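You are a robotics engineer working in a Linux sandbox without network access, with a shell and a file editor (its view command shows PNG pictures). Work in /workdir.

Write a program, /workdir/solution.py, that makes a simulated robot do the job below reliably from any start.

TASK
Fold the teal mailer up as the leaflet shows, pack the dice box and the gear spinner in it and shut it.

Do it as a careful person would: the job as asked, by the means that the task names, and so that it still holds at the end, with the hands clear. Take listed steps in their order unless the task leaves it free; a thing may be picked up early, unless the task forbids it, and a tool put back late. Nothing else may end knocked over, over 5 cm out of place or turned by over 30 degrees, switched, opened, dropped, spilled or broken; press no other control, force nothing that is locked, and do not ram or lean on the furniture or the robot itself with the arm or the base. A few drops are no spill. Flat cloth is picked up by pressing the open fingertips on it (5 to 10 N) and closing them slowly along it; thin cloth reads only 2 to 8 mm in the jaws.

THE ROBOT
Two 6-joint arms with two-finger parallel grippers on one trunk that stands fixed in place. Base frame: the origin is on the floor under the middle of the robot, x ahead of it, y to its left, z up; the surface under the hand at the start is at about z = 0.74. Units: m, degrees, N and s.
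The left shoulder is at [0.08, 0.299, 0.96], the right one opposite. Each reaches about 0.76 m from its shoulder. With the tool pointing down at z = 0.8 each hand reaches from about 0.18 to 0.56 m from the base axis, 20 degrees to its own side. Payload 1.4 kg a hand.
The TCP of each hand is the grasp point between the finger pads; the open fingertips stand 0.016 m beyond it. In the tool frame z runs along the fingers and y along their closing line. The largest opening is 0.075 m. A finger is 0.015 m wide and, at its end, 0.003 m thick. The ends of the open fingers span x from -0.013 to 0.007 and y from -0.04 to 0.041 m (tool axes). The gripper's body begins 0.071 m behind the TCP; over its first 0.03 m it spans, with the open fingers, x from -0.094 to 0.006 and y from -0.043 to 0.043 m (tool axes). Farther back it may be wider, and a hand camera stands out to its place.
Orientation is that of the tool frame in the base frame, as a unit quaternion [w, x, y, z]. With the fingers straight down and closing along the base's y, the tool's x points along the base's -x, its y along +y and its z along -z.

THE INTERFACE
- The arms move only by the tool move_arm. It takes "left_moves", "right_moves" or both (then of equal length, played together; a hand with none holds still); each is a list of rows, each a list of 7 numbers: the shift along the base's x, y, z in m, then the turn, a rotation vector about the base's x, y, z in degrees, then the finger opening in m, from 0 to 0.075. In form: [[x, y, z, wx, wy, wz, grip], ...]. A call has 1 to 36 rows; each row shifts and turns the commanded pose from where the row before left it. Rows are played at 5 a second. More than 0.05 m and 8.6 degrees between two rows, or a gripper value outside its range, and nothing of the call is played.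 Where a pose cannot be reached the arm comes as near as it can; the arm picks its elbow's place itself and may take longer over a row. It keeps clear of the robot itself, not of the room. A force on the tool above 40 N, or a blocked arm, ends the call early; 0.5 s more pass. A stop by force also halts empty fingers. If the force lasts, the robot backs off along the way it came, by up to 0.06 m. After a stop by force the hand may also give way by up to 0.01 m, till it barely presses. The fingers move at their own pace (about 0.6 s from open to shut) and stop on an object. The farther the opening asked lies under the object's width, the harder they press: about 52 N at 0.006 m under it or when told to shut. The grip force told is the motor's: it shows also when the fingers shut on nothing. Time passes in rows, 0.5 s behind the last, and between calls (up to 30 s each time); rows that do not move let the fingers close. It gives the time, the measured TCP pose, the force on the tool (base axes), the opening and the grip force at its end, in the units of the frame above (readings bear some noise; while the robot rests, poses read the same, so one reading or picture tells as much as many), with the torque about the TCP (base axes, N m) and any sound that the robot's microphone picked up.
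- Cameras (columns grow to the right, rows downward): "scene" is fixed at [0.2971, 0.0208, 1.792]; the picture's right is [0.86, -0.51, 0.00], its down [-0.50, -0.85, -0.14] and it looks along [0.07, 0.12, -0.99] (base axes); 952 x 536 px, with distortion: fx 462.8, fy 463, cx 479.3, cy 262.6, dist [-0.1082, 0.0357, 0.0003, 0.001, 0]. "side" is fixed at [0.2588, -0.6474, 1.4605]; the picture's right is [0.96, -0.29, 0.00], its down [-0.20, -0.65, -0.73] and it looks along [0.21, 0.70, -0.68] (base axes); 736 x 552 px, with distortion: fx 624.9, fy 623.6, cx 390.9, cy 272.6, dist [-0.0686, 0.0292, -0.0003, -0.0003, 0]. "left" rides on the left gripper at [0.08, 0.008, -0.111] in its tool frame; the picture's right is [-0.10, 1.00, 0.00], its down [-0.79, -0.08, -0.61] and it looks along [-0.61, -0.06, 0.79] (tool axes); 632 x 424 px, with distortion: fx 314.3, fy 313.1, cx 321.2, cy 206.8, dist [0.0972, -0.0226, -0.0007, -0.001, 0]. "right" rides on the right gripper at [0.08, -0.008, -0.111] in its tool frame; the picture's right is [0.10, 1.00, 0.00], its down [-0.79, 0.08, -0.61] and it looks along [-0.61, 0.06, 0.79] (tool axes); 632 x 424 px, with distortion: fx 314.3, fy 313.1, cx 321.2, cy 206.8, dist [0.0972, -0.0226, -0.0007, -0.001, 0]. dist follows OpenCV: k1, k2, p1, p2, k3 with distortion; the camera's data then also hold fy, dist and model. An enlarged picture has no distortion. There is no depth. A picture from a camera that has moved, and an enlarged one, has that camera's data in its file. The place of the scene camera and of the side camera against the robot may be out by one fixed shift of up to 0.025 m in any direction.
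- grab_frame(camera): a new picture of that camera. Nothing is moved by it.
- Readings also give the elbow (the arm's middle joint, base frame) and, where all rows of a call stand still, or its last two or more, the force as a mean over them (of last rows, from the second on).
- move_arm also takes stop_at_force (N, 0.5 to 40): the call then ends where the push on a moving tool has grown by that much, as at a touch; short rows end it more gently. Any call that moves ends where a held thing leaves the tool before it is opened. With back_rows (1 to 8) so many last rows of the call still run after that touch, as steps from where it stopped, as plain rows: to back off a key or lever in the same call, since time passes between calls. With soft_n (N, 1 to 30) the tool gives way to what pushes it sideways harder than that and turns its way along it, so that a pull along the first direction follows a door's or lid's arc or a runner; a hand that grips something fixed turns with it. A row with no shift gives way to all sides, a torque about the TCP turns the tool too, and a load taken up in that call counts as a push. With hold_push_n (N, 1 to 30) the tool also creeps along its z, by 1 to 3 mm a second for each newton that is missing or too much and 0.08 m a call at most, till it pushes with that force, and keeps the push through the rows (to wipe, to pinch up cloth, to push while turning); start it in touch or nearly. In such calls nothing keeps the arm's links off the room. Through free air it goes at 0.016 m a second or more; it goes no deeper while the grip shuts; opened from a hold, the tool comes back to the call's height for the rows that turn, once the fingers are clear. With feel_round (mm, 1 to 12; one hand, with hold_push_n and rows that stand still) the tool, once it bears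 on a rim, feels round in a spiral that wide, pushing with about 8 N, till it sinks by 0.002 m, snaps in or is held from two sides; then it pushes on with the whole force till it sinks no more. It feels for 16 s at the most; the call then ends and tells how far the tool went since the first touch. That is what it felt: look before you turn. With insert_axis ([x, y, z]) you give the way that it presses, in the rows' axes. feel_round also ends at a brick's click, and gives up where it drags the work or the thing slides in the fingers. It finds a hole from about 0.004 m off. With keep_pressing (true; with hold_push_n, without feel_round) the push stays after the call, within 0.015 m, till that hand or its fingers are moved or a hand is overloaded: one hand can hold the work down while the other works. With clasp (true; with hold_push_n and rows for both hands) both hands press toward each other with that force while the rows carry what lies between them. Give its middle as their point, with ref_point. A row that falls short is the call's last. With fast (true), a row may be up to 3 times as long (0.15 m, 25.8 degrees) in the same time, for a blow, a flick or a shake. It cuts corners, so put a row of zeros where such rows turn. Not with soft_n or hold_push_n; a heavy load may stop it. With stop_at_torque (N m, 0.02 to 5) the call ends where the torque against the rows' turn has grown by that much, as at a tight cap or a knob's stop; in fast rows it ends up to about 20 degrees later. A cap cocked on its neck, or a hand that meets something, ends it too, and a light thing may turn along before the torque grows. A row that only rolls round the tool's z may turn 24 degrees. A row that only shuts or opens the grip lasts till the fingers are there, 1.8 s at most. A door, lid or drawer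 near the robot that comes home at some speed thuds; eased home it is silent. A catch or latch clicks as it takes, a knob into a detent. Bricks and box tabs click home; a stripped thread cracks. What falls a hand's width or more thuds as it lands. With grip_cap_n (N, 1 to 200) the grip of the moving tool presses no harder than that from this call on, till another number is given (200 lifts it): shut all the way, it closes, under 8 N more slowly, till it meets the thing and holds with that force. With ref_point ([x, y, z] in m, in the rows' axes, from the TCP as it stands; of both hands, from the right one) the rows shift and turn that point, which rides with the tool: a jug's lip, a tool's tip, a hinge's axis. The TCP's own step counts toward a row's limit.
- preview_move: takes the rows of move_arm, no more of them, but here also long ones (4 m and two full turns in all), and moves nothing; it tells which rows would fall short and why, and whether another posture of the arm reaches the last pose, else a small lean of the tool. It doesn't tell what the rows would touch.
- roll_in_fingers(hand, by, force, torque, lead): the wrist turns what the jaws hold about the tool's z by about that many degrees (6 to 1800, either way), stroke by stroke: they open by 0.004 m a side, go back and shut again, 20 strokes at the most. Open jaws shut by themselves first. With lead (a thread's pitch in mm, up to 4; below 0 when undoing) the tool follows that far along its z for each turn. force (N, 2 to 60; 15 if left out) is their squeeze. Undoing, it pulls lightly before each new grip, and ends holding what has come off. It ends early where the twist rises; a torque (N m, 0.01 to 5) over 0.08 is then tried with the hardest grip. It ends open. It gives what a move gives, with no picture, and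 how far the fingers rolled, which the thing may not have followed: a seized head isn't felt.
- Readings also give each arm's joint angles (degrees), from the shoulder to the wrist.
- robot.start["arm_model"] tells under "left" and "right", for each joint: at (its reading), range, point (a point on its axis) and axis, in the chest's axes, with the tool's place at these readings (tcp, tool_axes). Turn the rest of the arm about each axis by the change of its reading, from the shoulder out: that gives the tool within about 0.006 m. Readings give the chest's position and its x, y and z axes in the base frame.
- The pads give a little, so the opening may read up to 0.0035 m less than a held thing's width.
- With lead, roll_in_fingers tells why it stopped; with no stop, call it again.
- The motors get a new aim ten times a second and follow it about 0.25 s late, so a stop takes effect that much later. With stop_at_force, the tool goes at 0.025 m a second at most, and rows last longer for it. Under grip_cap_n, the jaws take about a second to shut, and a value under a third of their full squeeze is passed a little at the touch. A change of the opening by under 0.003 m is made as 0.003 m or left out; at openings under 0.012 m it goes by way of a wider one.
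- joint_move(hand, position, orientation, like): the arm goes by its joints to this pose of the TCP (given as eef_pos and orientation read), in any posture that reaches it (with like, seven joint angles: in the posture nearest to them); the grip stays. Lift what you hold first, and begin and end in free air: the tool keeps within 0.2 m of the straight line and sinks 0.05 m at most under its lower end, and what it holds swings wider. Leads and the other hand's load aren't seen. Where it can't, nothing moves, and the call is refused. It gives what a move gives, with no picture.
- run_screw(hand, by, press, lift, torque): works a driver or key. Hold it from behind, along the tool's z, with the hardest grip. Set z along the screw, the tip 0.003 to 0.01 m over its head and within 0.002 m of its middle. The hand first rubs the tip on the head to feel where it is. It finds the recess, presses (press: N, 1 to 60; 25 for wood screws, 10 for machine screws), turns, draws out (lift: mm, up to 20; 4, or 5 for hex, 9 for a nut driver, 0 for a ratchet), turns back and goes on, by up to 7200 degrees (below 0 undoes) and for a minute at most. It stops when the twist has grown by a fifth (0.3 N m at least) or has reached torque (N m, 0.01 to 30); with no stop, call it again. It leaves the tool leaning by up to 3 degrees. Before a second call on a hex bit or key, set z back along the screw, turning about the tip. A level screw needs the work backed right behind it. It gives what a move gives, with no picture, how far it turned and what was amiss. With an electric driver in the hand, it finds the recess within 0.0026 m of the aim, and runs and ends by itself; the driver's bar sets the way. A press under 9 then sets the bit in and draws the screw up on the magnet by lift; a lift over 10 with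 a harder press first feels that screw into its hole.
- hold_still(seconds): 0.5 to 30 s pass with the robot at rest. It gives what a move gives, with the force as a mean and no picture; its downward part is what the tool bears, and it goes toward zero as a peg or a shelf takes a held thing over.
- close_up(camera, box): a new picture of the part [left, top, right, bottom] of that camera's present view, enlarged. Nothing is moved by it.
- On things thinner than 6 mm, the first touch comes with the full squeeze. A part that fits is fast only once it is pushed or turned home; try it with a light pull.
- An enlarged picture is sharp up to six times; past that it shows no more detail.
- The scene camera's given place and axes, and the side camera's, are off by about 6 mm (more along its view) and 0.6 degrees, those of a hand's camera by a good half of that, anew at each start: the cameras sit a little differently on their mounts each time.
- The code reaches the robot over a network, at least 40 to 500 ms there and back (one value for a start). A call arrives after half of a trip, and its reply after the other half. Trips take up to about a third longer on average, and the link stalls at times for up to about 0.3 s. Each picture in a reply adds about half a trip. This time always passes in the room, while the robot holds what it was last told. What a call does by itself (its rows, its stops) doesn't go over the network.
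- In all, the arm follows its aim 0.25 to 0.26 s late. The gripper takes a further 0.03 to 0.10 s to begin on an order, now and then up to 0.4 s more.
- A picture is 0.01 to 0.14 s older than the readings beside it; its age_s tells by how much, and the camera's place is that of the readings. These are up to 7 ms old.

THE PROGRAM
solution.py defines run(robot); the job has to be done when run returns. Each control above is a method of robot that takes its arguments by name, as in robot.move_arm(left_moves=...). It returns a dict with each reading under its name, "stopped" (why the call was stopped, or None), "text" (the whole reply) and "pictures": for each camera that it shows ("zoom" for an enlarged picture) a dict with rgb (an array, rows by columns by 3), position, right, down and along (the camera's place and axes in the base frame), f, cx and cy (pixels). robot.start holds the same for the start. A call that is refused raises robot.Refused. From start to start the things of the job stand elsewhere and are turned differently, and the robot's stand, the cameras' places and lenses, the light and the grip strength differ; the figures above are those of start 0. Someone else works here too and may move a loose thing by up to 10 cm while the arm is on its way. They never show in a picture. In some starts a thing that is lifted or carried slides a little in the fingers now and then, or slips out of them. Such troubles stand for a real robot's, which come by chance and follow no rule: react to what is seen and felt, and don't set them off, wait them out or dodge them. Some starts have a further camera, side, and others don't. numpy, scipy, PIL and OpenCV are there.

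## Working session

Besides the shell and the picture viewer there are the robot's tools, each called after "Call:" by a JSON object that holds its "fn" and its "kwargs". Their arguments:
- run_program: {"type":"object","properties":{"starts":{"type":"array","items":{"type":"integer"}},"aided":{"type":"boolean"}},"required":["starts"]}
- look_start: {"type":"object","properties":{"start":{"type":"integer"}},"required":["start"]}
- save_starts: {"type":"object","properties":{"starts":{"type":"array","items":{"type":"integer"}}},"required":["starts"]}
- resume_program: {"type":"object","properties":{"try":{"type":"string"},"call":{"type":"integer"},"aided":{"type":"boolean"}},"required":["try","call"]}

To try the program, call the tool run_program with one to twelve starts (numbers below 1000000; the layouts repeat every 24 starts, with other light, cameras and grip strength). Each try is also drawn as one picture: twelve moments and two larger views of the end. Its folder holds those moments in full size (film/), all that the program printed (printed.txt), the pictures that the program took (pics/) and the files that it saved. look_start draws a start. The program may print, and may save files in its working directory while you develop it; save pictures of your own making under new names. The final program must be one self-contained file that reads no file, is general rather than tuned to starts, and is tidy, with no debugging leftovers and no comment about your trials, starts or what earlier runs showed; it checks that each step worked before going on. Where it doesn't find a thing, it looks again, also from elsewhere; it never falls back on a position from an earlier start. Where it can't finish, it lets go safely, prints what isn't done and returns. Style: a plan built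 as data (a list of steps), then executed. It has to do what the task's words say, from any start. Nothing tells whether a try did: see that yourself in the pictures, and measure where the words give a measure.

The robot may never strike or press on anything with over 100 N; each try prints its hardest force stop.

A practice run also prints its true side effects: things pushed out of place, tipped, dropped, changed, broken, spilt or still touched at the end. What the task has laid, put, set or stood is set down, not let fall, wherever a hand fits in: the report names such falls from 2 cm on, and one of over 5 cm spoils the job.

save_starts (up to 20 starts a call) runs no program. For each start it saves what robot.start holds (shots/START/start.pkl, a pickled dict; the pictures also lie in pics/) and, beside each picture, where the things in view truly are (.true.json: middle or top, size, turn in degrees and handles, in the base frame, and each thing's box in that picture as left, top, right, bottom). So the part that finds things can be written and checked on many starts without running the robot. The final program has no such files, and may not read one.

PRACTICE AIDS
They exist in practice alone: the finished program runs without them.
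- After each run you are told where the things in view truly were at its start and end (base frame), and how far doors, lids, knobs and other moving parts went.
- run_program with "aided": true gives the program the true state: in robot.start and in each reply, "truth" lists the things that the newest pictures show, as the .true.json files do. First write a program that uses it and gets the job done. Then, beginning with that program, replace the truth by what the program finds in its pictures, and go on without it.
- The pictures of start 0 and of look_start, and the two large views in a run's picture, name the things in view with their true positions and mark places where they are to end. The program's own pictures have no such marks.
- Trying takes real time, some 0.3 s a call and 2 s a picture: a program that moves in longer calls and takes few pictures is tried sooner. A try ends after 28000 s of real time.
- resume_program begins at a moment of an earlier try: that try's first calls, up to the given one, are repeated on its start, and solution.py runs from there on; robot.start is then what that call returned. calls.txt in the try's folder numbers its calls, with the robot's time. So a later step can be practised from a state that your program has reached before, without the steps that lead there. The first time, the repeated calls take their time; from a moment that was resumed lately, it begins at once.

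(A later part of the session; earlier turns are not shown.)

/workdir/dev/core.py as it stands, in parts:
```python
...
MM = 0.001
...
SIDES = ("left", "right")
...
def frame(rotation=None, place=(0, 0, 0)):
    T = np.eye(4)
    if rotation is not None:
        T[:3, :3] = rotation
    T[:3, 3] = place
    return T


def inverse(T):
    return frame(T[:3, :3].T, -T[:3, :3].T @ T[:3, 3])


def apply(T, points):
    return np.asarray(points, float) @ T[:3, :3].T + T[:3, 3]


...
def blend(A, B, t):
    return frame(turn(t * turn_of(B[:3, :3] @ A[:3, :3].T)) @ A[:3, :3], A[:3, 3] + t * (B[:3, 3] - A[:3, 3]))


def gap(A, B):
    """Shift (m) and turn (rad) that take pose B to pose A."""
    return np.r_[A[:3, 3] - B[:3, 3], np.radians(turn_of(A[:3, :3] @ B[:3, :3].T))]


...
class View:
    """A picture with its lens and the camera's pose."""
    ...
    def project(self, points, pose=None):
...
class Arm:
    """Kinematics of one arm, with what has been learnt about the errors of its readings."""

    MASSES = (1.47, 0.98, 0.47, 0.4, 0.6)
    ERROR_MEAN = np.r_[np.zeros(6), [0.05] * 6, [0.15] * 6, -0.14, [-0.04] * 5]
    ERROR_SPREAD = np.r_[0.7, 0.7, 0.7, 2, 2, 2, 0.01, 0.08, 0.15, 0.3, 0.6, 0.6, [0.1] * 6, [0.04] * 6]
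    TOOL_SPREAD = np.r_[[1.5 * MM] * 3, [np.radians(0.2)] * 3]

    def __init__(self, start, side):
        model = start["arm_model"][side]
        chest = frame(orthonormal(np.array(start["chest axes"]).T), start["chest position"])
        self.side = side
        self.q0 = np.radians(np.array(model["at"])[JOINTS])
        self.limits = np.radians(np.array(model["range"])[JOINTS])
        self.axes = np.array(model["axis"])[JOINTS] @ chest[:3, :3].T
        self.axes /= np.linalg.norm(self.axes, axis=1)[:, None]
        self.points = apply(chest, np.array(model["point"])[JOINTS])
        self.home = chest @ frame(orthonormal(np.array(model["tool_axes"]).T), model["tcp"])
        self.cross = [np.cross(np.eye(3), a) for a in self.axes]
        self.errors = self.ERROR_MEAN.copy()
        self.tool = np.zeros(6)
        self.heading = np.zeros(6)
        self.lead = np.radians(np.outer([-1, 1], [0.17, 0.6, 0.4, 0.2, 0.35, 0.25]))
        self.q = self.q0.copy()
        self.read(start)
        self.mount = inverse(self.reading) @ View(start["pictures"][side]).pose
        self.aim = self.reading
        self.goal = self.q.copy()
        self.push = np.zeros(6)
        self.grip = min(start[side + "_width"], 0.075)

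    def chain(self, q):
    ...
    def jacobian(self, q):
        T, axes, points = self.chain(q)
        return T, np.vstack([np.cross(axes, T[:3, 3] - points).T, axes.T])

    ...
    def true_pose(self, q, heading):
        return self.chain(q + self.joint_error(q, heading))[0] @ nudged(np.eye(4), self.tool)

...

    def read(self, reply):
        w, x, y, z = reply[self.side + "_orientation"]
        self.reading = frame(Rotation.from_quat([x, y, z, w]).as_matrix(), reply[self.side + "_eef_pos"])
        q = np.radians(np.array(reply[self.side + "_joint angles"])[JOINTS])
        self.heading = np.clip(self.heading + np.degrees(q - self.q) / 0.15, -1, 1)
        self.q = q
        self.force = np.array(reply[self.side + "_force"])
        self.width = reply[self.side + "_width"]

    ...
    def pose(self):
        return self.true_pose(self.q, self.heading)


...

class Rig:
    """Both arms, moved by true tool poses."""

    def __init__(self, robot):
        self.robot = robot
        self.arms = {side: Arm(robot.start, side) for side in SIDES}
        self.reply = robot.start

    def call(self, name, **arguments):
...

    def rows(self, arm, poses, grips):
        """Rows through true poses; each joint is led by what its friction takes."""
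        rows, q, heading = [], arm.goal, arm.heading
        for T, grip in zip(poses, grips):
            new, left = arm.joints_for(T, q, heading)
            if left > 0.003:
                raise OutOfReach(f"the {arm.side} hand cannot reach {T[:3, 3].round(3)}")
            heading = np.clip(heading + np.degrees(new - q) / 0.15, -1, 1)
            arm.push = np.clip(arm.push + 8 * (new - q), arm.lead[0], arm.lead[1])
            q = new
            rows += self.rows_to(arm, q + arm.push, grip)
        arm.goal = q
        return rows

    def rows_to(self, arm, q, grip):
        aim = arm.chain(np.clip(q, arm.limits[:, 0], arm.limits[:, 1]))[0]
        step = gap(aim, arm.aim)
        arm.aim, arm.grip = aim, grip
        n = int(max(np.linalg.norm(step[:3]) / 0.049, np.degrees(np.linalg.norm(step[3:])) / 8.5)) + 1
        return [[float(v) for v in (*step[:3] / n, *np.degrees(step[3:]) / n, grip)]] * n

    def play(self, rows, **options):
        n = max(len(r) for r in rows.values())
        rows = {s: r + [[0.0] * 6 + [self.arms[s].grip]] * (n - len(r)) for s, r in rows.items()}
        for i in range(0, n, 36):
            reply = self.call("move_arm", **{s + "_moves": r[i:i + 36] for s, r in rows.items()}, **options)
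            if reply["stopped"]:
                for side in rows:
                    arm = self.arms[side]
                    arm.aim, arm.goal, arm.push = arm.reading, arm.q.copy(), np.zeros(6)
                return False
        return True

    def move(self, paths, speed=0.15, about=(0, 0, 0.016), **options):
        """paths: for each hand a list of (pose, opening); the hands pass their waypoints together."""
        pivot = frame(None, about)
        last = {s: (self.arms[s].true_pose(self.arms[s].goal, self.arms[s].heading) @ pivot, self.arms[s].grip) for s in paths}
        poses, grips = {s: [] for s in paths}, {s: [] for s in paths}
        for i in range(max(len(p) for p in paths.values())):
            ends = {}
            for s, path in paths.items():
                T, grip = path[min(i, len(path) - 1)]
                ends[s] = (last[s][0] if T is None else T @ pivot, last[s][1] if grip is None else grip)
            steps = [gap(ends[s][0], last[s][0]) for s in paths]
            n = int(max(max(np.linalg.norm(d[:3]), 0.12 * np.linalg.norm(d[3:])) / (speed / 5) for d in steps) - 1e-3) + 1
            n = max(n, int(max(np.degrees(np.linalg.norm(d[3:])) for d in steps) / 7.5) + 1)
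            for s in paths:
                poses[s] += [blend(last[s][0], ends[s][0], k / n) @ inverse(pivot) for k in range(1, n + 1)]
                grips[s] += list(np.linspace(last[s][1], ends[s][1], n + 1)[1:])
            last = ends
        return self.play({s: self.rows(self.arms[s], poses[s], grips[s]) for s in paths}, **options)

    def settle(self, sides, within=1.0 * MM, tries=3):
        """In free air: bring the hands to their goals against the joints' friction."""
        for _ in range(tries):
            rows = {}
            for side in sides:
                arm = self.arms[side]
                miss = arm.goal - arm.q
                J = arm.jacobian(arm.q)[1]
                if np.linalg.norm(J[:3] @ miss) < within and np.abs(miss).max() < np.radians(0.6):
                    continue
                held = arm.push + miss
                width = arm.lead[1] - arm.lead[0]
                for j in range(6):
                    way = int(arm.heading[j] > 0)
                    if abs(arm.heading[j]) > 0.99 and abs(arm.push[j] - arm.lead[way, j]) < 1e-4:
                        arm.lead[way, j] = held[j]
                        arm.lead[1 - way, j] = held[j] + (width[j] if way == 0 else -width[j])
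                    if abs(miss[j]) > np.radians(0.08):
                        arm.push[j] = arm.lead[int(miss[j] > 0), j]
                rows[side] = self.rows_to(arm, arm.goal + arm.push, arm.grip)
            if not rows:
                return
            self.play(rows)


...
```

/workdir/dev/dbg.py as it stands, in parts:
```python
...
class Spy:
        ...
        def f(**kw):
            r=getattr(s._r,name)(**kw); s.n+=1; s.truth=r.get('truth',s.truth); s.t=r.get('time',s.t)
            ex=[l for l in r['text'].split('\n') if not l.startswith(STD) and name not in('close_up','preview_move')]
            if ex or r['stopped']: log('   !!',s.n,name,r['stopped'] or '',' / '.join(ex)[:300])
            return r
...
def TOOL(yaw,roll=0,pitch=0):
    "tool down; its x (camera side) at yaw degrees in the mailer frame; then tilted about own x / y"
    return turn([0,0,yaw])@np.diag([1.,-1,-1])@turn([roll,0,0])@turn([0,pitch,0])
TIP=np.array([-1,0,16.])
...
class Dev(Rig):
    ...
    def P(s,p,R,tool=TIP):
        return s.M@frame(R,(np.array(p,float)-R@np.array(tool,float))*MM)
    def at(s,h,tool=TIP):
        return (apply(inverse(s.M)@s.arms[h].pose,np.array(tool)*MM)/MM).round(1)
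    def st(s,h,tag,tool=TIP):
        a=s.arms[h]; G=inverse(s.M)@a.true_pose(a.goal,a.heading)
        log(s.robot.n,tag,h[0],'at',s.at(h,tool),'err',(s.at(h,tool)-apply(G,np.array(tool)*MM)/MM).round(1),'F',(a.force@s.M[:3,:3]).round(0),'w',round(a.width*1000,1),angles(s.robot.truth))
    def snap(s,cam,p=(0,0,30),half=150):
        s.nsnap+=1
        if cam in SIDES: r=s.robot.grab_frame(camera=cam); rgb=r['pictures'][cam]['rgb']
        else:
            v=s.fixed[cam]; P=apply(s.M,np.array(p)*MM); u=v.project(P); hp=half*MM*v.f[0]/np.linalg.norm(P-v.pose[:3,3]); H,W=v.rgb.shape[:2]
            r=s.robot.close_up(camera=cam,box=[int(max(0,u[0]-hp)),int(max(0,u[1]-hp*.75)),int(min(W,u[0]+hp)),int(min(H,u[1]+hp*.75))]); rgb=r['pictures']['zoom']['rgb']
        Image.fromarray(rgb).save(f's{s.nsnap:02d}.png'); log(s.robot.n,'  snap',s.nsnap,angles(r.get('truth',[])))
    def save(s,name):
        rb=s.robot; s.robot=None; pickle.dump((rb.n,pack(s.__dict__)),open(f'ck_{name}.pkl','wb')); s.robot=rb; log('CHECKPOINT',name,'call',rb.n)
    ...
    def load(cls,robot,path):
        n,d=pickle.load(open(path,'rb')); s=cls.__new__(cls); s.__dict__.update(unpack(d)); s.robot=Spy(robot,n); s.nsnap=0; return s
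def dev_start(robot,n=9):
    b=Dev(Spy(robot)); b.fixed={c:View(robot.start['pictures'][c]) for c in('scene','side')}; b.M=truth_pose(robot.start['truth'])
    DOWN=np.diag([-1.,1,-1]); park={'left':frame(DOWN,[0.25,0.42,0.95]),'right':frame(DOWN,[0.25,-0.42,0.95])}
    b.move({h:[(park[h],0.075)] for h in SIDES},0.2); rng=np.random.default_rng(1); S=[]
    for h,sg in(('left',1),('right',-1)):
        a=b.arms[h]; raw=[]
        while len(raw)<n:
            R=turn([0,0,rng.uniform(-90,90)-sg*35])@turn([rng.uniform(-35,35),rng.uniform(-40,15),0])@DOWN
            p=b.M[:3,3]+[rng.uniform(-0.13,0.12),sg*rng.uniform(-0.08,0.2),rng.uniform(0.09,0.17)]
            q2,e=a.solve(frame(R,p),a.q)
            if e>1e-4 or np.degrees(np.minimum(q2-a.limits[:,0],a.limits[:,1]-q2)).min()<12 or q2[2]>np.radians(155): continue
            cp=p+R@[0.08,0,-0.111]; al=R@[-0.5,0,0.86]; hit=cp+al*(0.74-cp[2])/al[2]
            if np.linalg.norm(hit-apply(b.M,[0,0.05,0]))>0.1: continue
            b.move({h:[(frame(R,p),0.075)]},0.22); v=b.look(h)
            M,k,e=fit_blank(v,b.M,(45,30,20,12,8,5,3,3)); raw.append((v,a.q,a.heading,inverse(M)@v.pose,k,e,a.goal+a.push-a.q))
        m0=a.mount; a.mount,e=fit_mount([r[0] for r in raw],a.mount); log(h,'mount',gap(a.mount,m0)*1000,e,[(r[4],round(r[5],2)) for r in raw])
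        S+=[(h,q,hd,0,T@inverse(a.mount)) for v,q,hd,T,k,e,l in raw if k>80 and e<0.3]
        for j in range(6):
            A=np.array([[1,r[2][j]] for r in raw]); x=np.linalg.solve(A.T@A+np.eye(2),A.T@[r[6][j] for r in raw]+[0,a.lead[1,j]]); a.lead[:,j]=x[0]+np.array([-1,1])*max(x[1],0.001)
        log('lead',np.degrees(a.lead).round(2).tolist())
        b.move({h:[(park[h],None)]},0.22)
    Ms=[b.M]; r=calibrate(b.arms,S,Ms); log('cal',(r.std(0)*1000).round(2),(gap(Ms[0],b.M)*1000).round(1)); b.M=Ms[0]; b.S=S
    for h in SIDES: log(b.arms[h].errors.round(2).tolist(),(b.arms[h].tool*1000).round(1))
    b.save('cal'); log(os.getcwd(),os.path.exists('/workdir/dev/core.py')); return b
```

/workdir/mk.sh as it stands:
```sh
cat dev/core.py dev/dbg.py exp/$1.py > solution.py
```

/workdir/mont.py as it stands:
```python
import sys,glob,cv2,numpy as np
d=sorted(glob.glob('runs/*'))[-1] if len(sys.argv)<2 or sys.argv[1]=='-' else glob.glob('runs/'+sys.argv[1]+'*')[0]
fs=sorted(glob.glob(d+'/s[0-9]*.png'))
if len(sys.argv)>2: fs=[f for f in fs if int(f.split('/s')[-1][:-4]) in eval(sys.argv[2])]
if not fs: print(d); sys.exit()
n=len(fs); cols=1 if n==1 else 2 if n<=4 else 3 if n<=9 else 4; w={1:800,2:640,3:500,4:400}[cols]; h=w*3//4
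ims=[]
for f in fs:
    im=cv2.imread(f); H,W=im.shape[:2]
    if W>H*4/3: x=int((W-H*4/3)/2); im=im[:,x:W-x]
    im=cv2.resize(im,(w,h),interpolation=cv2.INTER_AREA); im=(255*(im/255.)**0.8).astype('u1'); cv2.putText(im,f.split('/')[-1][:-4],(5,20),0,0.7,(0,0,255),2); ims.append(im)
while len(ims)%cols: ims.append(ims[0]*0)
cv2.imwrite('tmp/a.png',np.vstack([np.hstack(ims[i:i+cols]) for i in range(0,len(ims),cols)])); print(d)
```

```bash
cd /workdir && python3 - <<E
import pickle,numpy as np
np.set_printoptions(precision=3,suppress=True,linewidth=200)
D=pickle.load(open('runs/011_start22/D.pkl','rb'))
D=[d for d in D if np.abs(d[1]).max()>1e-3 and np.linalg.norm(d[3])>5]
K=np.array([80,80,80,10,10,10])
for d in D[:26]: print(d[0][0],(-d[1]*K).round(2),d[2].round(2),d[3])
E
```

```text
l [-0.05 -4.23 -0.58  0.49 -0.01  0.11] [-0.61 -3.78 -0.91  0.54 -0.38  0.17] [-4.3  5.4 22.8]
r [-0.   -2.5  -0.69  0.34  0.05  0.06] [-0.39 -2.49 -0.49  0.47 -0.16  0.05] [-2.1 -3.2 11.4]
l [ 0.02 -0.03  0.02  0.01 -0.01 -0.  ] [-0.31 -1.02 -0.29  0.15 -0.05  0.04] [-0.8  2.   6.2]
l [-1.14 -2.8  -0.41  0.44 -0.13  0.24] [-1.22 -3.87 -1.31  0.32 -0.07  0.16] [-2.6  7.  22.3]
r [-0.7  -1.52  0.47  0.37 -0.16  0.13] [-0.11 -1.48  0.92  1.18 -0.24  0.22] [-4.5 -3.6  9.9]
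l [-1.75 -5.34 -1.62  0.93 -0.37  0.01] [-2.48 -5.16 -1.64  0.82 -0.64  0.13] [-1.  11.4 26. ]
r [-0.49 -4.24 -1.41  0.54 -0.27  0.05] [-1.03 -3.99 -1.9   0.31 -0.64  0.09] [ 1.3 -3.5 14.5]
l [-3.45 -5.55 -1.28  1.22 -0.29 -0.06] [-3.06 -5.64 -0.78  1.56 -0.48  0.01] [-3.7 15.4 30.7]
r [ 0.36 -2.72 -1.28  0.33 -0.34  0.2 ] [ 0.14 -1.83 -1.13 -0.01 -0.7   0.25] [0.7 1.2 6.2]
l [-1.57 -4.73 -0.94  1.12 -0.44  0.09] [-1.62 -4.26 -0.6   1.26 -0.78  0.11] [-2.9  8.7 23. ]
r [-1.08 -3.95  0.43  0.61 -0.44  0.04] [-0.74 -2.91 -0.17  1.03 -0.68  0.05] [-2.5 -4.4 12.9]
l [-0.82 -3.14 -1.46  0.69 -0.67  0.17] [-1.6  -4.04 -1.7   0.36 -0.77  0.17] [ 0.2  7.  19.3]
r [-2.52 -3.   -1.48  0.69 -0.22 -0.06] [-2.03 -4.28 -1.69  0.55 -0.28  0.03] [ 1.2 -7.1 16.2]
l [-3.48 -3.46 -2.01  0.73 -0.6  -0.1 ] [-2.52 -4.59 -1.39  0.64 -0.42  0.05] [-1.2 11.8 23.4]
r [-0.85 -2.48 -2.3   0.43 -0.14  0.15] [-0.86 -3.   -1.73  0.03 -0.42  0.12] [ 1.8 -2.3 10.5]
l [-0.6  -2.13 -1.05  0.49  0.02 -0.16] [ 0.41 -2.03 -0.69  0.78 -0.31 -0.04] [ 0.1 -1.7  7.4]
r [-0.15 -1.28 -0.44  0.51  0.12  0.02] [-0.13 -1.14  0.38  1.21  0.05 -0.12] [-1.6 -1.5  5.4]
l [-0.6  -4.28 -1.27  0.8   0.04 -0.17] [-0.11 -3.4  -1.22  1.33 -0.1  -0.09] [ 1.8 -0.6 12.4]
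r [-0.15 -2.81 -1.09  0.85  0.12  0.02] [-0.12 -2.82 -0.96  1.07 -0.04 -0.1 ] [1.2 0.5 8.8]
l [-1.52 -3.65 -1.21  0.83  0.19 -0.24] [-0.75 -2.74 -0.72  1.31  0.39 -0.24] [ 2.   2.3 10.5]
r [ 1.09 -2.03 -1.95  0.73  0.01  0.06] [ 0.43 -3.74 -2.7  -0.04 -0.22  0.08] [4.6 4.7 8.4]
l [ 0.72 -3.55 -0.98  0.86 -0.03 -0.12] [ 0.54 -2.83 -0.98  1.17 -0.41 -0.05] [ 0.6 -2.5 10.3]
r [ 0.48 -2.82  0.56  0.83  0.16 -0.06] [-0.2  -1.93  0.27  1.68  0.03 -0.19] [-1.7 -1.8  8.2]
l [ 0.76 -2.76 -3.03  0.8  -0.21 -0.08] [ 0.75 -4.53 -3.07  0.43 -0.65  0.08] [ 4.6 -5.6 13. ]
r [-0.83 -0.92 -2.06  0.94  0.33 -0.13] [-0.52 -2.97 -2.16 -0.07  0.26  0.01] [5.3 1.7 6.4]
l [-1.13 -3.24 -2.86  0.75  0.08 -0.22] [-0.63 -4.17 -2.36  0.8   0.13 -0.14] [ 5.  -0.1 13.2]
```

```bash
cd /workdir && python3 - <<'E'
s=open('dev/core.py').read()
s=s.replace('''    MASSES = (''','''    STIFFNESS = np.array([80, 80, 80, 10, 10, 10.0])
    MASSES = (''')
s=s.replace('''        self.push = np.zeros(6)
        self.grip =''','''        self.push = np.zeros(6)
        self.load = np.zeros(3)
        self.grip =''')
s=s.replace('''    def read(self, reply):''','''    def strain(self, q, force):
        """How far the joints have to be led for the fingertips to push with this force."""
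        T, J = self.jacobian(q)
        return J.T @ np.r_[force, np.cross(0.016 * T[:3, 2], force)] / self.STIFFNESS

    def read(self, reply):''')
s=s.replace("def rows(self, arm, poses, grips):","def rows(self, arm, poses, grips, loads):")
s=s.replace("for T, grip in zip(poses, grips):","for T, grip, arm.load in zip(poses, grips, loads):")
s=s.replace("rows += self.rows_to(arm, q + arm.push, grip)","rows += self.rows_to(arm, q + arm.push + arm.strain(q, arm.load), grip)")
s=s.replace("arm.aim, arm.goal, arm.push = arm.reading, arm.q.copy(), np.zeros(6)","arm.aim, arm.goal, arm.push, arm.load = arm.reading, arm.q.copy(), np.zeros(6), np.zeros(3)")
a=s.index('        """paths: for each hand'); b=s.index('    def settle')
s=s[:a]+'''        """paths: for each hand a list of (pose, opening, force); the hands pass their waypoints together."""
        pivot = frame(None, about)
        arms = {s: self.arms[s] for s in paths}
        last = {s: (a.true_pose(a.goal, a.heading) @ pivot, a.grip, a.load) for s, a in arms.items()}
        poses, grips, loads = ({s: [] for s in paths} for _ in range(3))
        for i in range(max(len(p) for p in paths.values())):
            ends = {}
            for s, path in paths.items():
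                T, grip, load = (*path[min(i, len(path) - 1)], np.zeros(3))[:3]
                ends[s] = (last[s][0] if T is None else T @ pivot, last[s][1] if grip is None else grip, load)
            steps = [gap(ends[s][0], last[s][0]) for s in paths]
            n = int(max(max(np.linalg.norm(d[:3]), 0.12 * np.linalg.norm(d[3:])) / (speed / 5) for d in steps) - 1e-3) + 1
            n = max(n, int(max(np.degrees(np.linalg.norm(d[3:])) for d in steps) / 7.5) + 1)
            for s in paths:
                poses[s] += [blend(last[s][0], ends[s][0], k / n) @ inverse(pivot) for k in range(1, n + 1)]
                grips[s] += list(np.linspace(last[s][1], ends[s][1], n + 1)[1:])
                loads[s] += list(np.linspace(last[s][2], ends[s][2], n + 1)[1:])
            last = ends
        return self.play({s: self.rows(arms[s], poses[s], grips[s], loads[s]) for s in paths}, **options)

'''+s[b:]
open('dev/core.py','w').write(s)
s=open('dev/dbg.py').read()
s=s.replace("s.robot=Spy(robot,n); s.nsnap=0; return s","s.robot=Spy(robot,n); s.nsnap=0\n        for a in s.arms.values(): a.__dict__.setdefault('load',np.zeros(3))\n        return s")
s=s.replace("    def at(s,h","    def F(s,*f): return s.M[:3,:3]@np.array(f,float)\n    def at(s,h")
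open('dev/dbg.py','w').write(s)
E
cat > exp/e8.py <<'E'
def run(robot):
    b=Dev.load(robot,'/workdir/runs/010_start22/ck_cal.pkl')
    C=(5,0,16); RL=TOOL(180,0,-40); RR=TOOL(0,12,-35); F=(5,-3,16)
    b.move({'left':[(b.P([-40,-20,60],RL,C),0.0),(b.P([-40,-20,10],RL,C),0.0)],'right':[(b.P([45,-120,60],RR,F),0.0),(b.P([45,-120,10],RR,F),0.0)]})
    b.move({'left':[(b.P([-40,-20,3],RL,C),0.0),(None,None,b.F(0,0,-15))],'right':[(b.P([45,-120,1.5],RR,F),0.0),(None,None,b.F(0,0,-3))]}); b.st('left','p',C); b.st('right','p',F)
    z0=b.at('right',F)[2]
    b.move({'right':[(b.P([45,-112,z0],RR,F),0.0,b.F(0,0,-2)),(None,None,b.F(0,5,-2))]},0.04); b.st('right','in',F)
    b.snap('right')
    for a in (3,6,10,20,30,45):
        r=60.7; c,s=np.cos(np.radians(a)),np.sin(np.radians(a))
        b.move({'right':[(b.P([45,-51.5-r*c,z0+r*s],RR,F),0.0,b.F(0,5*c,-3*s))]}); b.st('right',a,F)
        if a in (10,45): b.snap('right')
    b.save('up45')
    b.move({'right':[(b.P([45,-130,45],RR,F),0.0)]}); b.st('right','off',F); b.snap('right')
E
sh mk.sh e8
```

```text
(no output)
```

Call:
{"fn": "resume_program", "kwargs": {"try": "010_start22", "call": 39, "aided": true}}

```text
start 22: the program ran to its end; ended at 69 s after 14 calls; force stops 0; side effects: order box is still touched; picture: runs/012_start22/film.png
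truly, at the start (base frame, m): teal mailer middle [0.38, 0.037, 0.741], turned -85.0 degrees; dice box middle [0.351, -0.26, 0.749], turned 95.0 degrees; teal mailer inside top [0.384, 0.037, 0.743], turned -85.0 degrees; gear spinner middle [0.537, 0.261, 0.748], turned 26.0 degrees; teal mailer right inner wall middle [0.397, -0.143, 0.741], turned to -0.0 degrees (shut 90.0, open 0.0); teal mailer right wall top middle [0.394, -0.11, 0.741], turned to -0.0 degrees (shut 90.0, open 0.0); teal mailer right outer wall middle [0.391, -0.076, 0.741], turned to -0.0 degrees (shut 90.0, open 0.0); teal mailer right front ear middle [0.309, -0.072, 0.741], turned to -0.0 degrees (shut 90.0, open 0.0); teal mailer right back ear middle [0.47, -0.058, 0.741], turned to 0.0 degrees (shut 90.0, open 0.0); teal mailer front wall middle [0.299, 0.03, 0.741], turned to 0.0 degrees (shut 90.0, open 0.0); teal mailer right lid wing middle [0.551, -0.042, 0.741], turned to 0.0 degrees (shut 90.0, open 0.0); teal mailer back wall middle [0.462, 0.045, 0.741], turned to -0.0 degrees (shut 90.0, open 0.0); teal mailer lid middle [0.542, 0.052, 0.741], turned to -0.0 degrees (shut 90.0, open 0.0); teal mailer left inner wall middle [0.364, 0.217, 0.741], turned to -0.0 degrees (shut 90.0, open 0.0); teal mailer left front ear middle [0.291, 0.132, 0.741], turned to -0.0 degrees (shut 90.0, open 0.0); teal mailer left outer wall middle [0.37, 0.151, 0.741], turned to -0.0 degrees (shut 90.0, open 0.0)
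truly, at the end (base frame, m): teal mailer middle [0.381, 0.037, 0.741], turned -84.0 degrees; dice box middle [0.351, -0.26, 0.749], turned 95.0 degrees; teal mailer inside top [0.385, 0.038, 0.743], turned -84.0 degrees; gear spinner middle [0.537, 0.261, 0.748], turned 26.0 degrees; teal mailer left outer wall middle [0.37, 0.151, 0.742], turned to 0.0 degrees (shut 90.0, open 0.0); teal mailer left front ear middle [0.291, 0.131, 0.742], turned to 0.0 degrees (shut 90.0, open 0.0); teal mailer front wall middle [0.299, 0.029, 0.741], turned to 0.0 degrees (shut 90.0, open 0.0); teal mailer right front ear middle [0.31, -0.073, 0.742], turned to 0.0 degrees (shut 90.0, open 0.0); teal mailer left wall top middle [0.366, 0.184, 0.742], turned to 0.0 degrees (shut 90.0, open 0.0); teal mailer left back ear middle [0.451, 0.147, 0.742], turned to 0.0 degrees (shut 90.0, open 0.0); teal mailer back wall middle [0.462, 0.045, 0.742], turned to 0.0 degrees (shut 90.0, open 0.0); teal mailer left inner wall middle [0.363, 0.217, 0.742], turned to -0.0 degrees (shut 90.0, open 0.0); teal mailer right outer wall middle [0.392, -0.076, 0.742], turned to 0.0 degrees (shut 90.0, open 0.0); teal mailer right wall top middle [0.395, -0.11, 0.742], turned to -0.0 degrees (shut 90.0, open 0.0); teal mailer right back ear middle [0.471, -0.057, 0.742], turned to 0.0 degrees (shut 90.0, open 0.0); teal mailer left lid wing middle [0.533, 0.147, 0.742], turned to 0.0 degrees (shut 90.0, open 0.0)
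truly, parts that move: teal mailer right inner wall turns from 90 (shut) to 0 (open) degrees: -0 at the start, -0 to -0 on the way, -0 at the end; teal mailer right wall top turns from 90 (shut) to 0 (open) degrees: -0 at the start, -0 to -0 on the way, -0 at the end; teal mailer right outer wall turns from 90 (shut) to 0 (open) degrees: -0 at the start, -0 to -0 on the way, 0 at the end; teal mailer right front ear turns from 90 (shut) to 0 (open) degrees: -0 at the start, -0 to -0 on the way, 0 at the end; teal mailer right back ear turns from 90 (shut) to 0 (open) degrees: 0 at the start, 0 to 0 on the way, 0 at the end; teal mailer front wall turns from 90 (shut) to 0 (open) degrees: 0 at the start, 0 to 0 on the way, 0 at the end; teal mailer right lid wing turns from 90 (shut) to 0 (open) degrees: 0 at the start, 0 to 0 on the way, 0 at the end; teal mailer back wall turns from 90 (shut) to 0 (open) degrees: -0 at the start, -0 to -0 on the way, 0 at the end
```

```bash
cd /workdir && d=$(python3 mont.py) && cut -c1-150 $d/log.txt
```

```text
41 p l at [-45.  -25.4   0.6] err [-5.2 -5.5 -2.5] F [-0. -1. 17.] w 0.0  | 380,37,0 y-85 t0
41 p r at [  46.9 -122.3    1.2] err [ 1.9 -2.3 -0.3] F [ 3. -1.  9.] w 0.0  | 380,37,0 y-85 t0
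42 in r at [ 42.8 -85.7  13.7] err [-2.1 26.6 12.5] F [ 0. -1.  2.] w 0.0  | 381,37,0 y-84 t0
43   snap 1  | 381,37,0 y-84 t0
44 3 r at [ 37.6 -76.2  23.3] err [-7.8 36.4 19.9] F [-0. -0. -2.] w 0.0  | 381,37,0 y-84 t0
45 6 r at [ 35.9 -73.6  27.3] err [-9.1 38.1 19.7] F [-0.  0. -1.] w 0.0  | 381,37,0 y-84 t0
46 10 r at [ 36.2 -74.1  31.7] err [-9. 37. 20.] F [ 0. -1. -1.] w 0.0  | 381,37,0 y-84 t0
47   snap 2  | 381,37,0 y-84 t0
48 20 r at [ 38.5 -75.1  39.5] err [-6.5 33.5 17.5] F [-1.  0. -1.] w 0.0  | 381,37,0 y-84 t0
49 30 r at [ 42.2 -75.4  44.2] err [-2.8 28.7 12.6] F [ 0. -0. -2.] w 0.0  | 381,37,0 y-84 t0
50 45 r at [ 45.8 -74.1  51.5] err [ 0.8 20.3  7.4] F [ 1. -0. -1.] w 0.0  | 381,37,0 y-84 t0
51   snap 3  | 381,37,0 y-84 t0
CHECKPOINT up45 call 51
52 off r at [  46.3 -128.3   43.7] err [ 1.2  1.6 -1.3] F [-1.  2. -1.] w 0.0  | 381,37,0 y-84 t0
53   snap 4  | 381,37,0 y-84 t0
```

View /workdir/tmp/a.png

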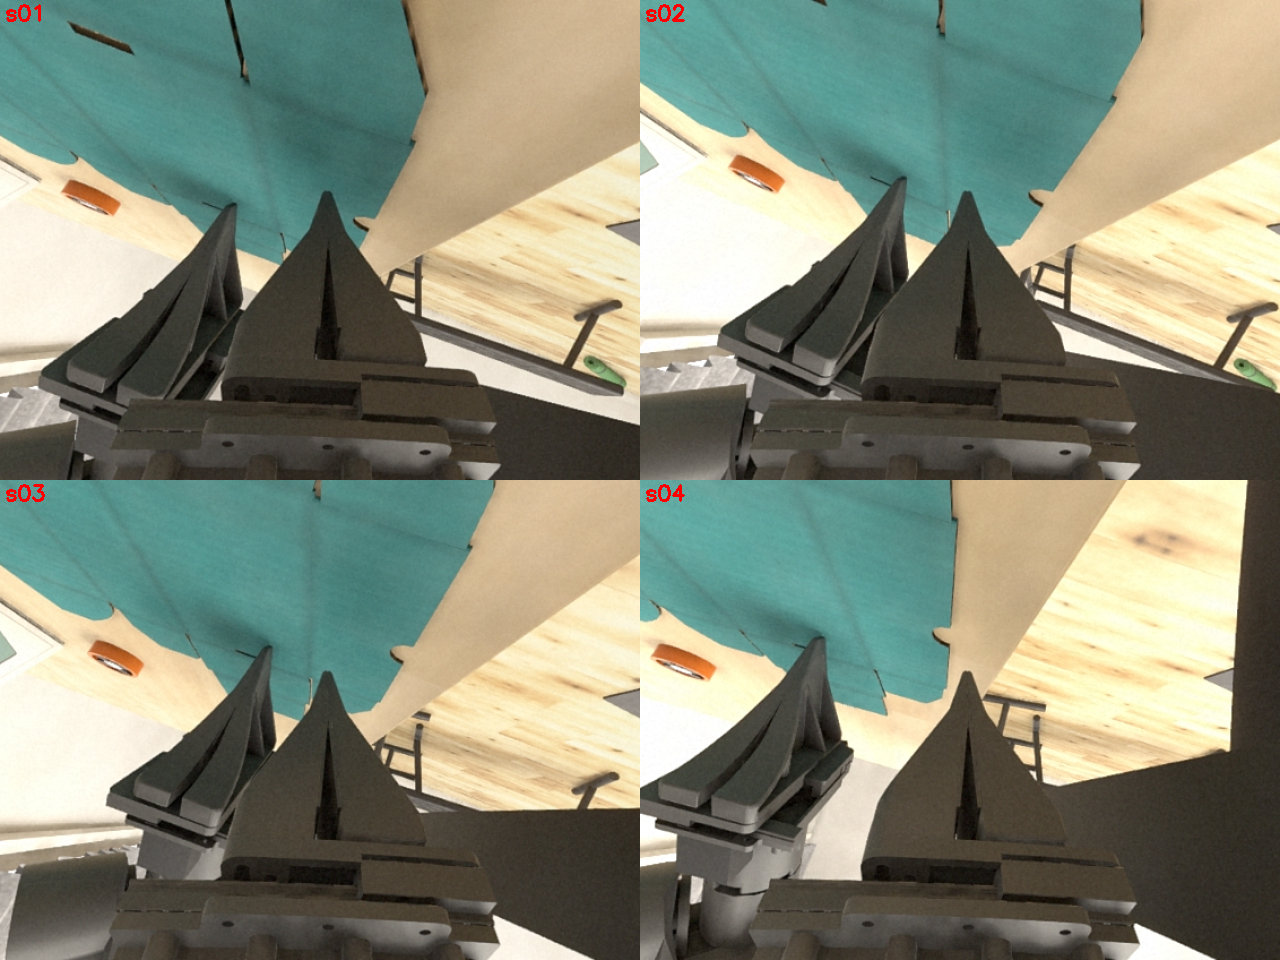

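```bash
cd /workdir && python3 - <<'E'
s=open('dev/dbg.py').read()
s=s.replace("""        if cam in SIDES: r=s.robot.grab_frame(camera=cam); rgb=r['pictures'][cam]['rgb']
""","""        if cam in SIDES and half==150: r=s.robot.grab_frame(camera=cam); rgb=r['pictures'][cam]['rgb']
        elif cam in SIDES:
            a=s.arms[cam]; v=View(s.robot.start['pictures'][cam]) if 0 else s.hand_view(cam); P=apply(s.M,np.array(p)*MM); u=v.project(P); hp=half*MM*v.f[0]/np.linalg.norm(P-v.pose[:3,3]); H,W=v.rgb.shape[:2]
            r=s.robot.close_up(camera=cam,box=[int(max(0,u[0]-hp)),int(max(0,u[1]-hp*.75)),int(min(W,u[0]+hp)),int(min(H,u[1]+hp*.75))]); rgb=r['pictures']['zoom']['rgb']
""")
s=s.replace("    def snap(s","""    def hand_view(s,h):
        v=View({'rgb':np.zeros((424,632,3),'u1'),'f':314,'cx':321,'cy':207,'right':[1,0,0],'down':[0,1,0],'along':[0,0,1],'position':[0,0,0]}); v.pose=s.arms[h].pose@s.arms[h].mount; return v
    def snap(s""")
open('dev/dbg.py','w').write(s)
E
cat > exp/e8.py <<'E'
def run(robot):
    b=Dev.load(robot,'/workdir/runs/010_start22/ck_cal.pkl')
    C=(5,0,16); RL=TOOL(180,0,-40); RR=TOOL(0,15,0); F=(-1,37.5,16); W=0.075
    b.move({'left':[(b.P([-60,10,60],RL,C),0.0),(b.P([-60,10,10],RL,C),0.0)],'right':[(b.P([60,-120,60],RR,F),W),(b.P([60,-120,10],RR,F),W)]})
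    b.move({'left':[(b.P([-60,10,3],RL,C),0.0),(None,None,b.F(0,0,-15))],'right':[(b.P([60,-120,1.5],RR,F),W),(None,None,b.F(0,0,-3))]}); b.st('left','p',C); b.st('right','p',F)
    z0=b.at('right',F)[2]; b.snap('right',[60,-112,0],30)
    for y in (-112,-106,-100):
        b.move({'right':[(b.P([60,y,z0],RR,F),W,b.F(0,0,-2))]},0.04); b.st('right',y,F)
    b.snap('right',[60,-112,0],30)
    for a in (0,3,6,10,20,30,45):
        r=50; c,s=np.cos(np.radians(a)),np.sin(np.radians(a))
        b.move({'right':[(b.P([60,-51.5-r*c,z0+r*s],RR,F),W)]},0.04); b.st('right',a,F)
        if a in (6,20): b.snap('right',[60,-112,0],50)
    b.save('up45'); b.snap('right')
    b.move({'right':[(b.P([60,-130,45],RR,F),W)]}); b.st('right','off',F); b.snap('right')
E
sh mk.sh e8
```

```text
(no output)
```

Call:
{"fn": "resume_program", "kwargs": {"try": "010_start22", "call": 39, "aided": true}}

```text
start 22: the program ran to its end; ended at 73 s after 19 calls; force stops 0; side effects: order box is still touched; picture: runs/013_start22/film.png
truly, at the start (base frame, m): teal mailer middle [0.38, 0.037, 0.741], turned -85.0 degrees; dice box middle [0.351, -0.26, 0.749], turned 95.0 degrees; teal mailer inside top [0.384, 0.037, 0.743], turned -85.0 degrees; gear spinner middle [0.537, 0.261, 0.748], turned 26.0 degrees; teal mailer right inner wall middle [0.397, -0.143, 0.741], turned to -0.0 degrees (shut 90.0, open 0.0); teal mailer right wall top middle [0.394, -0.11, 0.741], turned to -0.0 degrees (shut 90.0, open 0.0); teal mailer right outer wall middle [0.391, -0.076, 0.741], turned to -0.0 degrees (shut 90.0, open 0.0); teal mailer right front ear middle [0.309, -0.072, 0.741], turned to -0.0 degrees (shut 90.0, open 0.0); teal mailer right back ear middle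 [0.47, -0.058, 0.741], turned to 0.0 degrees (shut 90.0, open 0.0); teal mailer front wall middle [0.299, 0.03, 0.741], turned to 0.0 degrees (shut 90.0, open 0.0); teal mailer right lid wing middle [0.551, -0.042, 0.741], turned to 0.0 degrees (shut 90.0, open 0.0); teal mailer back wall middle [0.462, 0.045, 0.741], turned to -0.0 degrees (shut 90.0, open 0.0); teal mailer lid middle [0.542, 0.052, 0.741], turned to -0.0 degrees (shut 90.0, open 0.0); teal mailer left inner wall middle [0.364, 0.217, 0.741], turned to -0.0 degrees (shut 90.0, open 0.0); teal mailer left front ear middle [0.291, 0.132, 0.741], turned to -0.0 degrees (shut 90.0, open 0.0); teal mailer left outer wall middle [0.37, 0.151, 0.741], turned to -0.0 degrees (shut 90.0, open 0.0)
truly, at the end (base frame, m): teal mailer middle [0.38, 0.037, 0.741], turned -85.0 degrees; dice box middle [0.351, -0.26, 0.749], turned 95.0 degrees; teal mailer inside top [0.384, 0.037, 0.743], turned -85.0 degrees; gear spinner middle [0.537, 0.261, 0.748], turned 26.0 degrees; teal mailer left outer wall middle [0.37, 0.151, 0.742], turned to 0.0 degrees (shut 90.0, open 0.0); teal mailer left wall top middle [0.367, 0.184, 0.742], turned to -0.0 degrees (shut 90.0, open 0.0); teal mailer left back ear middle [0.451, 0.147, 0.741], turned to 0.0 degrees (shut 90.0, open 0.0); teal mailer right front ear middle [0.31, -0.073, 0.742], turned to -0.0 degrees (shut 90.0, open 0.0); teal mailer front wall middle [0.299, 0.029, 0.742], turned to 1.1 degrees (shut 90.0, open 0.0); teal mailer left front ear middle [0.291, 0.132, 0.742], turned to 0.0 degrees (shut 90.0, open 0.0); teal mailer back wall middle [0.462, 0.045, 0.741], turned to 0.0 degrees (shut 90.0, open 0.0); teal mailer left inner wall middle [0.363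, 0.217, 0.742], turned to -0.0 degrees (shut 90.0, open 0.0); teal mailer right outer wall middle [0.391, -0.077, 0.742], turned to 0.0 degrees (shut 90.0, open 0.0); teal mailer right wall top middle [0.394, -0.11, 0.742], turned to 0.0 degrees (shut 90.0, open 0.0); teal mailer left lid wing middle [0.533, 0.146, 0.741], turned to 0.0 degrees (shut 90.0, open 0.0); teal mailer right inner wall middle [0.397, -0.143, 0.742], turned to 0.0 degrees (shut 90.0, open 0.0)
truly, parts that move: teal mailer right inner wall turns from 90 (shut) to 0 (open) degrees: -0 at the start, -0 to -0 on the way, 0 at the end; teal mailer right wall top turns from 90 (shut) to 0 (open) degrees: -0 at the start, -0 to -0 on the way, 0 at the end; teal mailer right outer wall turns from 90 (shut) to 0 (open) degrees: -0 at the start, -0 to -0 on the way, 0 at the end; teal mailer right front ear turns from 90 (shut) to 0 (open) degrees: -0 at the start, -0 to -0 on the way, -0 at the end; teal mailer right back ear turns from 90 (shut) to 0 (open) degrees: 0 at the start, 0 to 0 on the way, 0 at the end; teal mailer front wall turns from 90 (shut) to 0 (open) degrees: 0 at the start, 0 to 1.7 on the way, 1.1 at the end; teal mailer right lid wing turns from 90 (shut) to 0 (open) degrees: 0 at the start, 0 to 0 on the way, 0 at the end; teal mailer back wall turns from 90 (shut) to 0 (open) degrees: -0 at the start, -0 to -0 on the way, 0 at the end
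```

```bash
cd /workdir && d=$(python3 mont.py) && cut -c1-150 $d/log.txt
```

```text
41 p l at [-63.9   6.8   0.5] err [-4.  -3.1 -2.5] F [-0. -0. 18.] w 0.0  | 380,37,0 y-85 t0
41 p r at [  62.1 -122.6   -0.1] err [ 2.  -2.8 -1.6] F [-0.  0.  5.] w 74.8  | 380,37,0 y-85 t0
42   snap 1  | 380,37,0 y-85 t0
43 -112 r at [  62.3 -121.3   -0.4] err [ 2.4 -9.4 -0.3] F [ 2. -3.  3.] w 75.0  | 380,37,0 y-85 t0
44 -106 r at [  62.3 -121.2   -0.2] err [  2.3 -15.2  -0.1] F [ 1. -5.  5.] w 75.0  | 380,37,0 y-85 t0
45 -100 r at [  62.7 -119.4   -0.5] err [  2.7 -19.4  -0.4] F [ 1. -4.  5.] w 75.0  | 380,37,0 y-85 t0
46   snap 2  | 380,37,0 y-85 t0
47 0 r at [  60.5 -113.5   -0.3] err [  0.5 -11.5   0.2] F [-1. -2. -1.] w 75.0  | 380,37,0 y-85 t0
48 3 r at [  60.1 -112.9    1.4] err [  0.  -11.4  -0.8] F [-1. -1. -1.] w 75.0 fw=1 | 380,37,0 y-85 t0
49 6 r at [  60.5 -113.2    1.4] err [  0.5 -12.   -3.7] F [-1. -2. -2.] w 75.0 fw=2 | 380,37,0 y-85 t0
50   snap 3 fw=2 | 380,37,0 y-85 t0
51 10 r at [  61.4 -105.4    6.6] err [ 1.2 -4.5 -1.7] F [ 0. -1. -1.] w 75.0 fw=1 | 380,37,0 y-85 t0
52 20 r at [  58.1 -100.4   15.3] err [-1.9 -1.9 -1.7] F [-0. -0. -2.] w 75.0 fw=1 | 380,37,0 y-85 t0
53   snap 4 fw=1 | 380,37,0 y-85 t0
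54 30 r at [ 58.4 -96.   24.3] err [-1.6 -1.2 -0.6] F [-1.  1. -1.] w 75.0 fw=1 | 380,37,0 y-85 t0
55 45 r at [ 59.2 -87.8  33.4] err [-0.7 -0.9 -1.8] F [-2.  1. -1.] w 75.0 fw=1 | 380,37,0 y-85 t0
CHECKPOINT up45 call 55
56   snap 5 fw=1 | 380,37,0 y-85 t0
57 off r at [  59.2 -129.7   44.3] err [-0.8  0.3 -0.7] F [-2.  2. -0.] w 75.0 fw=1 | 380,37,0 y-85 t0
58   snap 6 fw=1 | 380,37,0 y-85 t0
```

View /workdir/tmp/a.png

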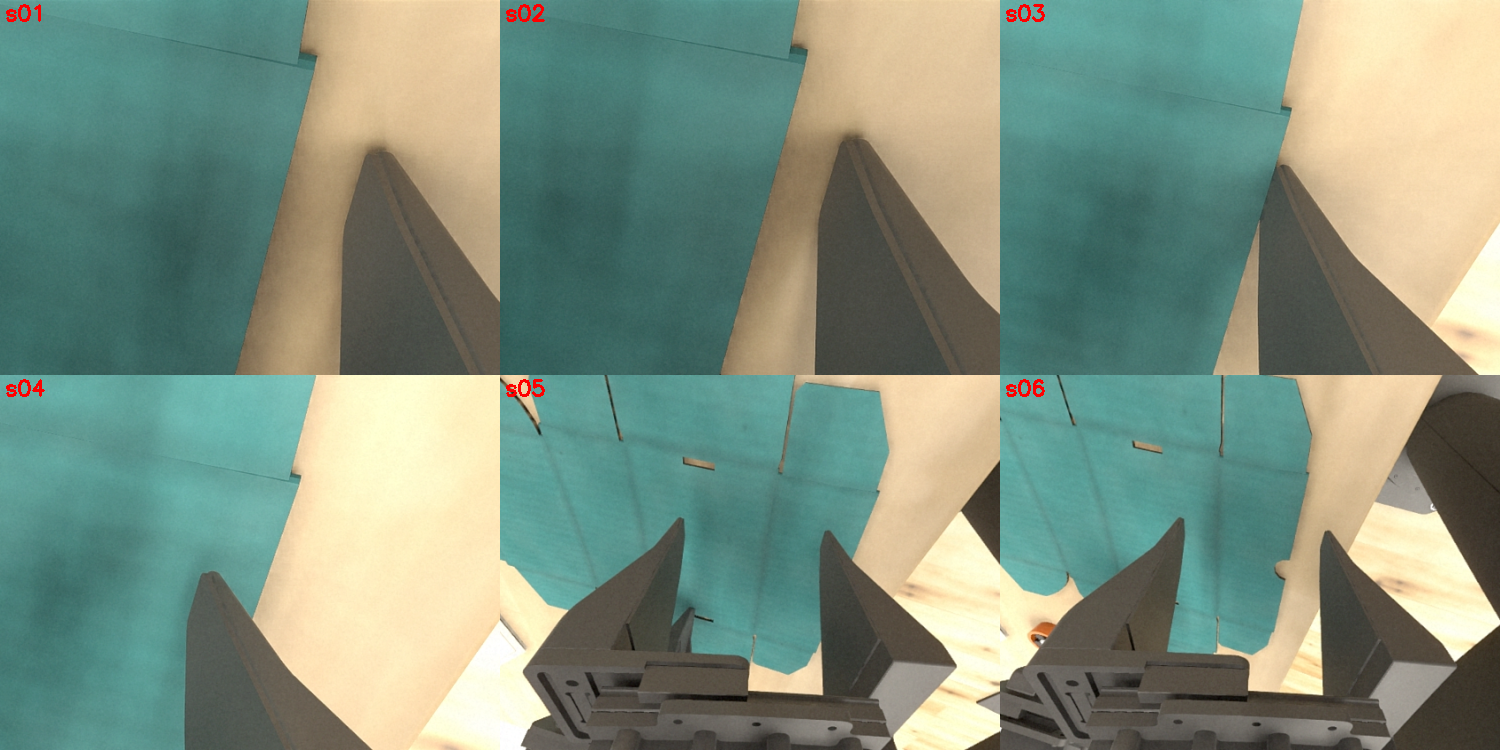

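```bash
cd /workdir && python3 - <<'E'
s=open('dev/core.py').read()
s=s.replace("self.load = np.zeros(3)","self.load = np.zeros(6)")
a=s.index('    def strain(self'); b=s.index('    def read(self')
s=s[:a]+'''    def strain(self, q, load):
        """How far the joints have to be led for the tool to exert this force and torque."""
        return self.jacobian(q)[1].T @ load / self.STIFFNESS

'''+s[b:]
s=s.replace("arm.q.copy(), np.zeros(6), np.zeros(3)","arm.q.copy(), np.zeros(6), np.zeros(6)")
a=s.index('    def move(self, paths'); b=s.index('    def settle')
s=s[:a]+'''    def move(self, paths, speed=0.15, **options):
        """paths: for each hand a list of ways; the hands pass their waypoints together."""
        arms = {s: self.arms[s] for s in paths}
        last = {s: (a.true_pose(a.goal, a.heading), a.grip, a.load) for s, a in arms.items()}
        poses, grips, loads = ({s: [] for s in paths} for _ in range(3))
        for i in range(max(len(p) for p in paths.values())):
            ends, pivots, n = {}, {}, 1
            for s, path in paths.items():
                way = path[min(i, len(path) - 1)]
                T = last[s][0] if way.pose is None else way.pose
                load = np.r_[way.force, np.cross(T[:3, :3] @ way.point, way.force)]
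                ends[s], pivots[s] = (T, last[s][1] if way.grip is None else way.grip, load), frame(None, way.point)
                step = gap(T @ pivots[s], last[s][0] @ pivots[s])
                length, angle = np.linalg.norm(step[:3]), np.linalg.norm(step[3:])
                n = max(n, way.rows, int(max(length, 0.12 * angle) / (speed / 5) + 0.999), int(np.degrees(angle) / 7.5) + 1)
            for s, pivot in pivots.items():
                poses[s] += [blend(last[s][0] @ pivot, ends[s][0] @ pivot, k / n) @ inverse(pivot) for k in range(1, n + 1)]
                grips[s] += [ends[s][1]] * n
                loads[s] += list(np.linspace(last[s][2], ends[s][2], n + 1)[1:])
            last = ends
        return self.play({s: self.rows(arms[s], poses[s], grips[s], loads[s]) for s in paths}, **options)

'''+s[b:]
s=s.replace('''class Rig:''','''class Way:
    """A waypoint: the tool's pose (None: stay), the opening, and a force to exert at a point of the tool."""

    def __init__(self, pose=None, grip=None, force=(0, 0, 0), point=(0, 0, 0.016), rows=1):
        self.pose, self.grip, self.rows = pose, grip, rows
        self.force, self.point = np.array(force, float), np.array(point, float)


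class Rig:''')
open('dev/core.py','w').write(s)
s=open('dev/dbg.py').read()
s=s.replace("a.__dict__.setdefault('load',np.zeros(3))","a.__dict__.setdefault('load',np.zeros(6))")
s=s.replace("    def at(s,h","""    def W(s,p,R,tool=TIP,w=None,f=(0,0,0),rows=1):
        return Way(None if p is None else s.P(p,R,tool),None if w is None else w*MM,s.F(*f),np.array(tool)*MM,rows)
    def at(s,h""")
s=s.replace("[(park[h],0.075)]","[Way(park[h],0.075)]").replace("[(frame(R,p),0.075)]","[Way(frame(R,p),0.075)]").replace("[(park[h],None)]","[Way(park[h])]")
open('dev/dbg.py','w').write(s)
E
cat > exp/e9.py <<'E'
def run(robot):
    b=Dev.load(robot,'/workdir/runs/010_start22/ck_cal.pkl'); h='right'
    I=(-1,-39,16); O=(-1,37.5,16); R0=TOOL(0,2.5,0); X=40
    b.move({h:[b.W([X,-39,60],R0,I,75),b.W([X,-39,10],R0,I)]}); b.st(h,'hover',O)
    b.move({h:[b.W([X,-39,3],R0,I),b.W(None,R0,(-1,-25,16),f=(0,0,-15),rows=2)]},0.05); b.st(h,'p',I); b.st(h,'p',O); b.snap(h)
    b.move({h:[b.W(None,R0,(-1,-25,16),w=60,f=(0,0,-15),rows=5)]},grip_cap_n=6); b.st(h,'shut',O); b.snap(h)
    w=b.arms[h].width/MM; I=(-1,-w/2-1.5,16); p=b.at(h,I); p[2]=3
    for a in (0,-4,-8,-15,-25):
        b.move({h:[b.W(p,TOOL(0,a,0),I,f=(0,0,-15),rows=2)]},0.04); b.st(h,a,I)
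    b.snap(h); b.save('up')
    b.move({h:[b.W(None,R0,I,w=75,f=(0,0,-15),rows=4)]}); b.st(h,'open',I); b.snap(h)
E
sh mk.sh e9
```

```text
(no output)
```

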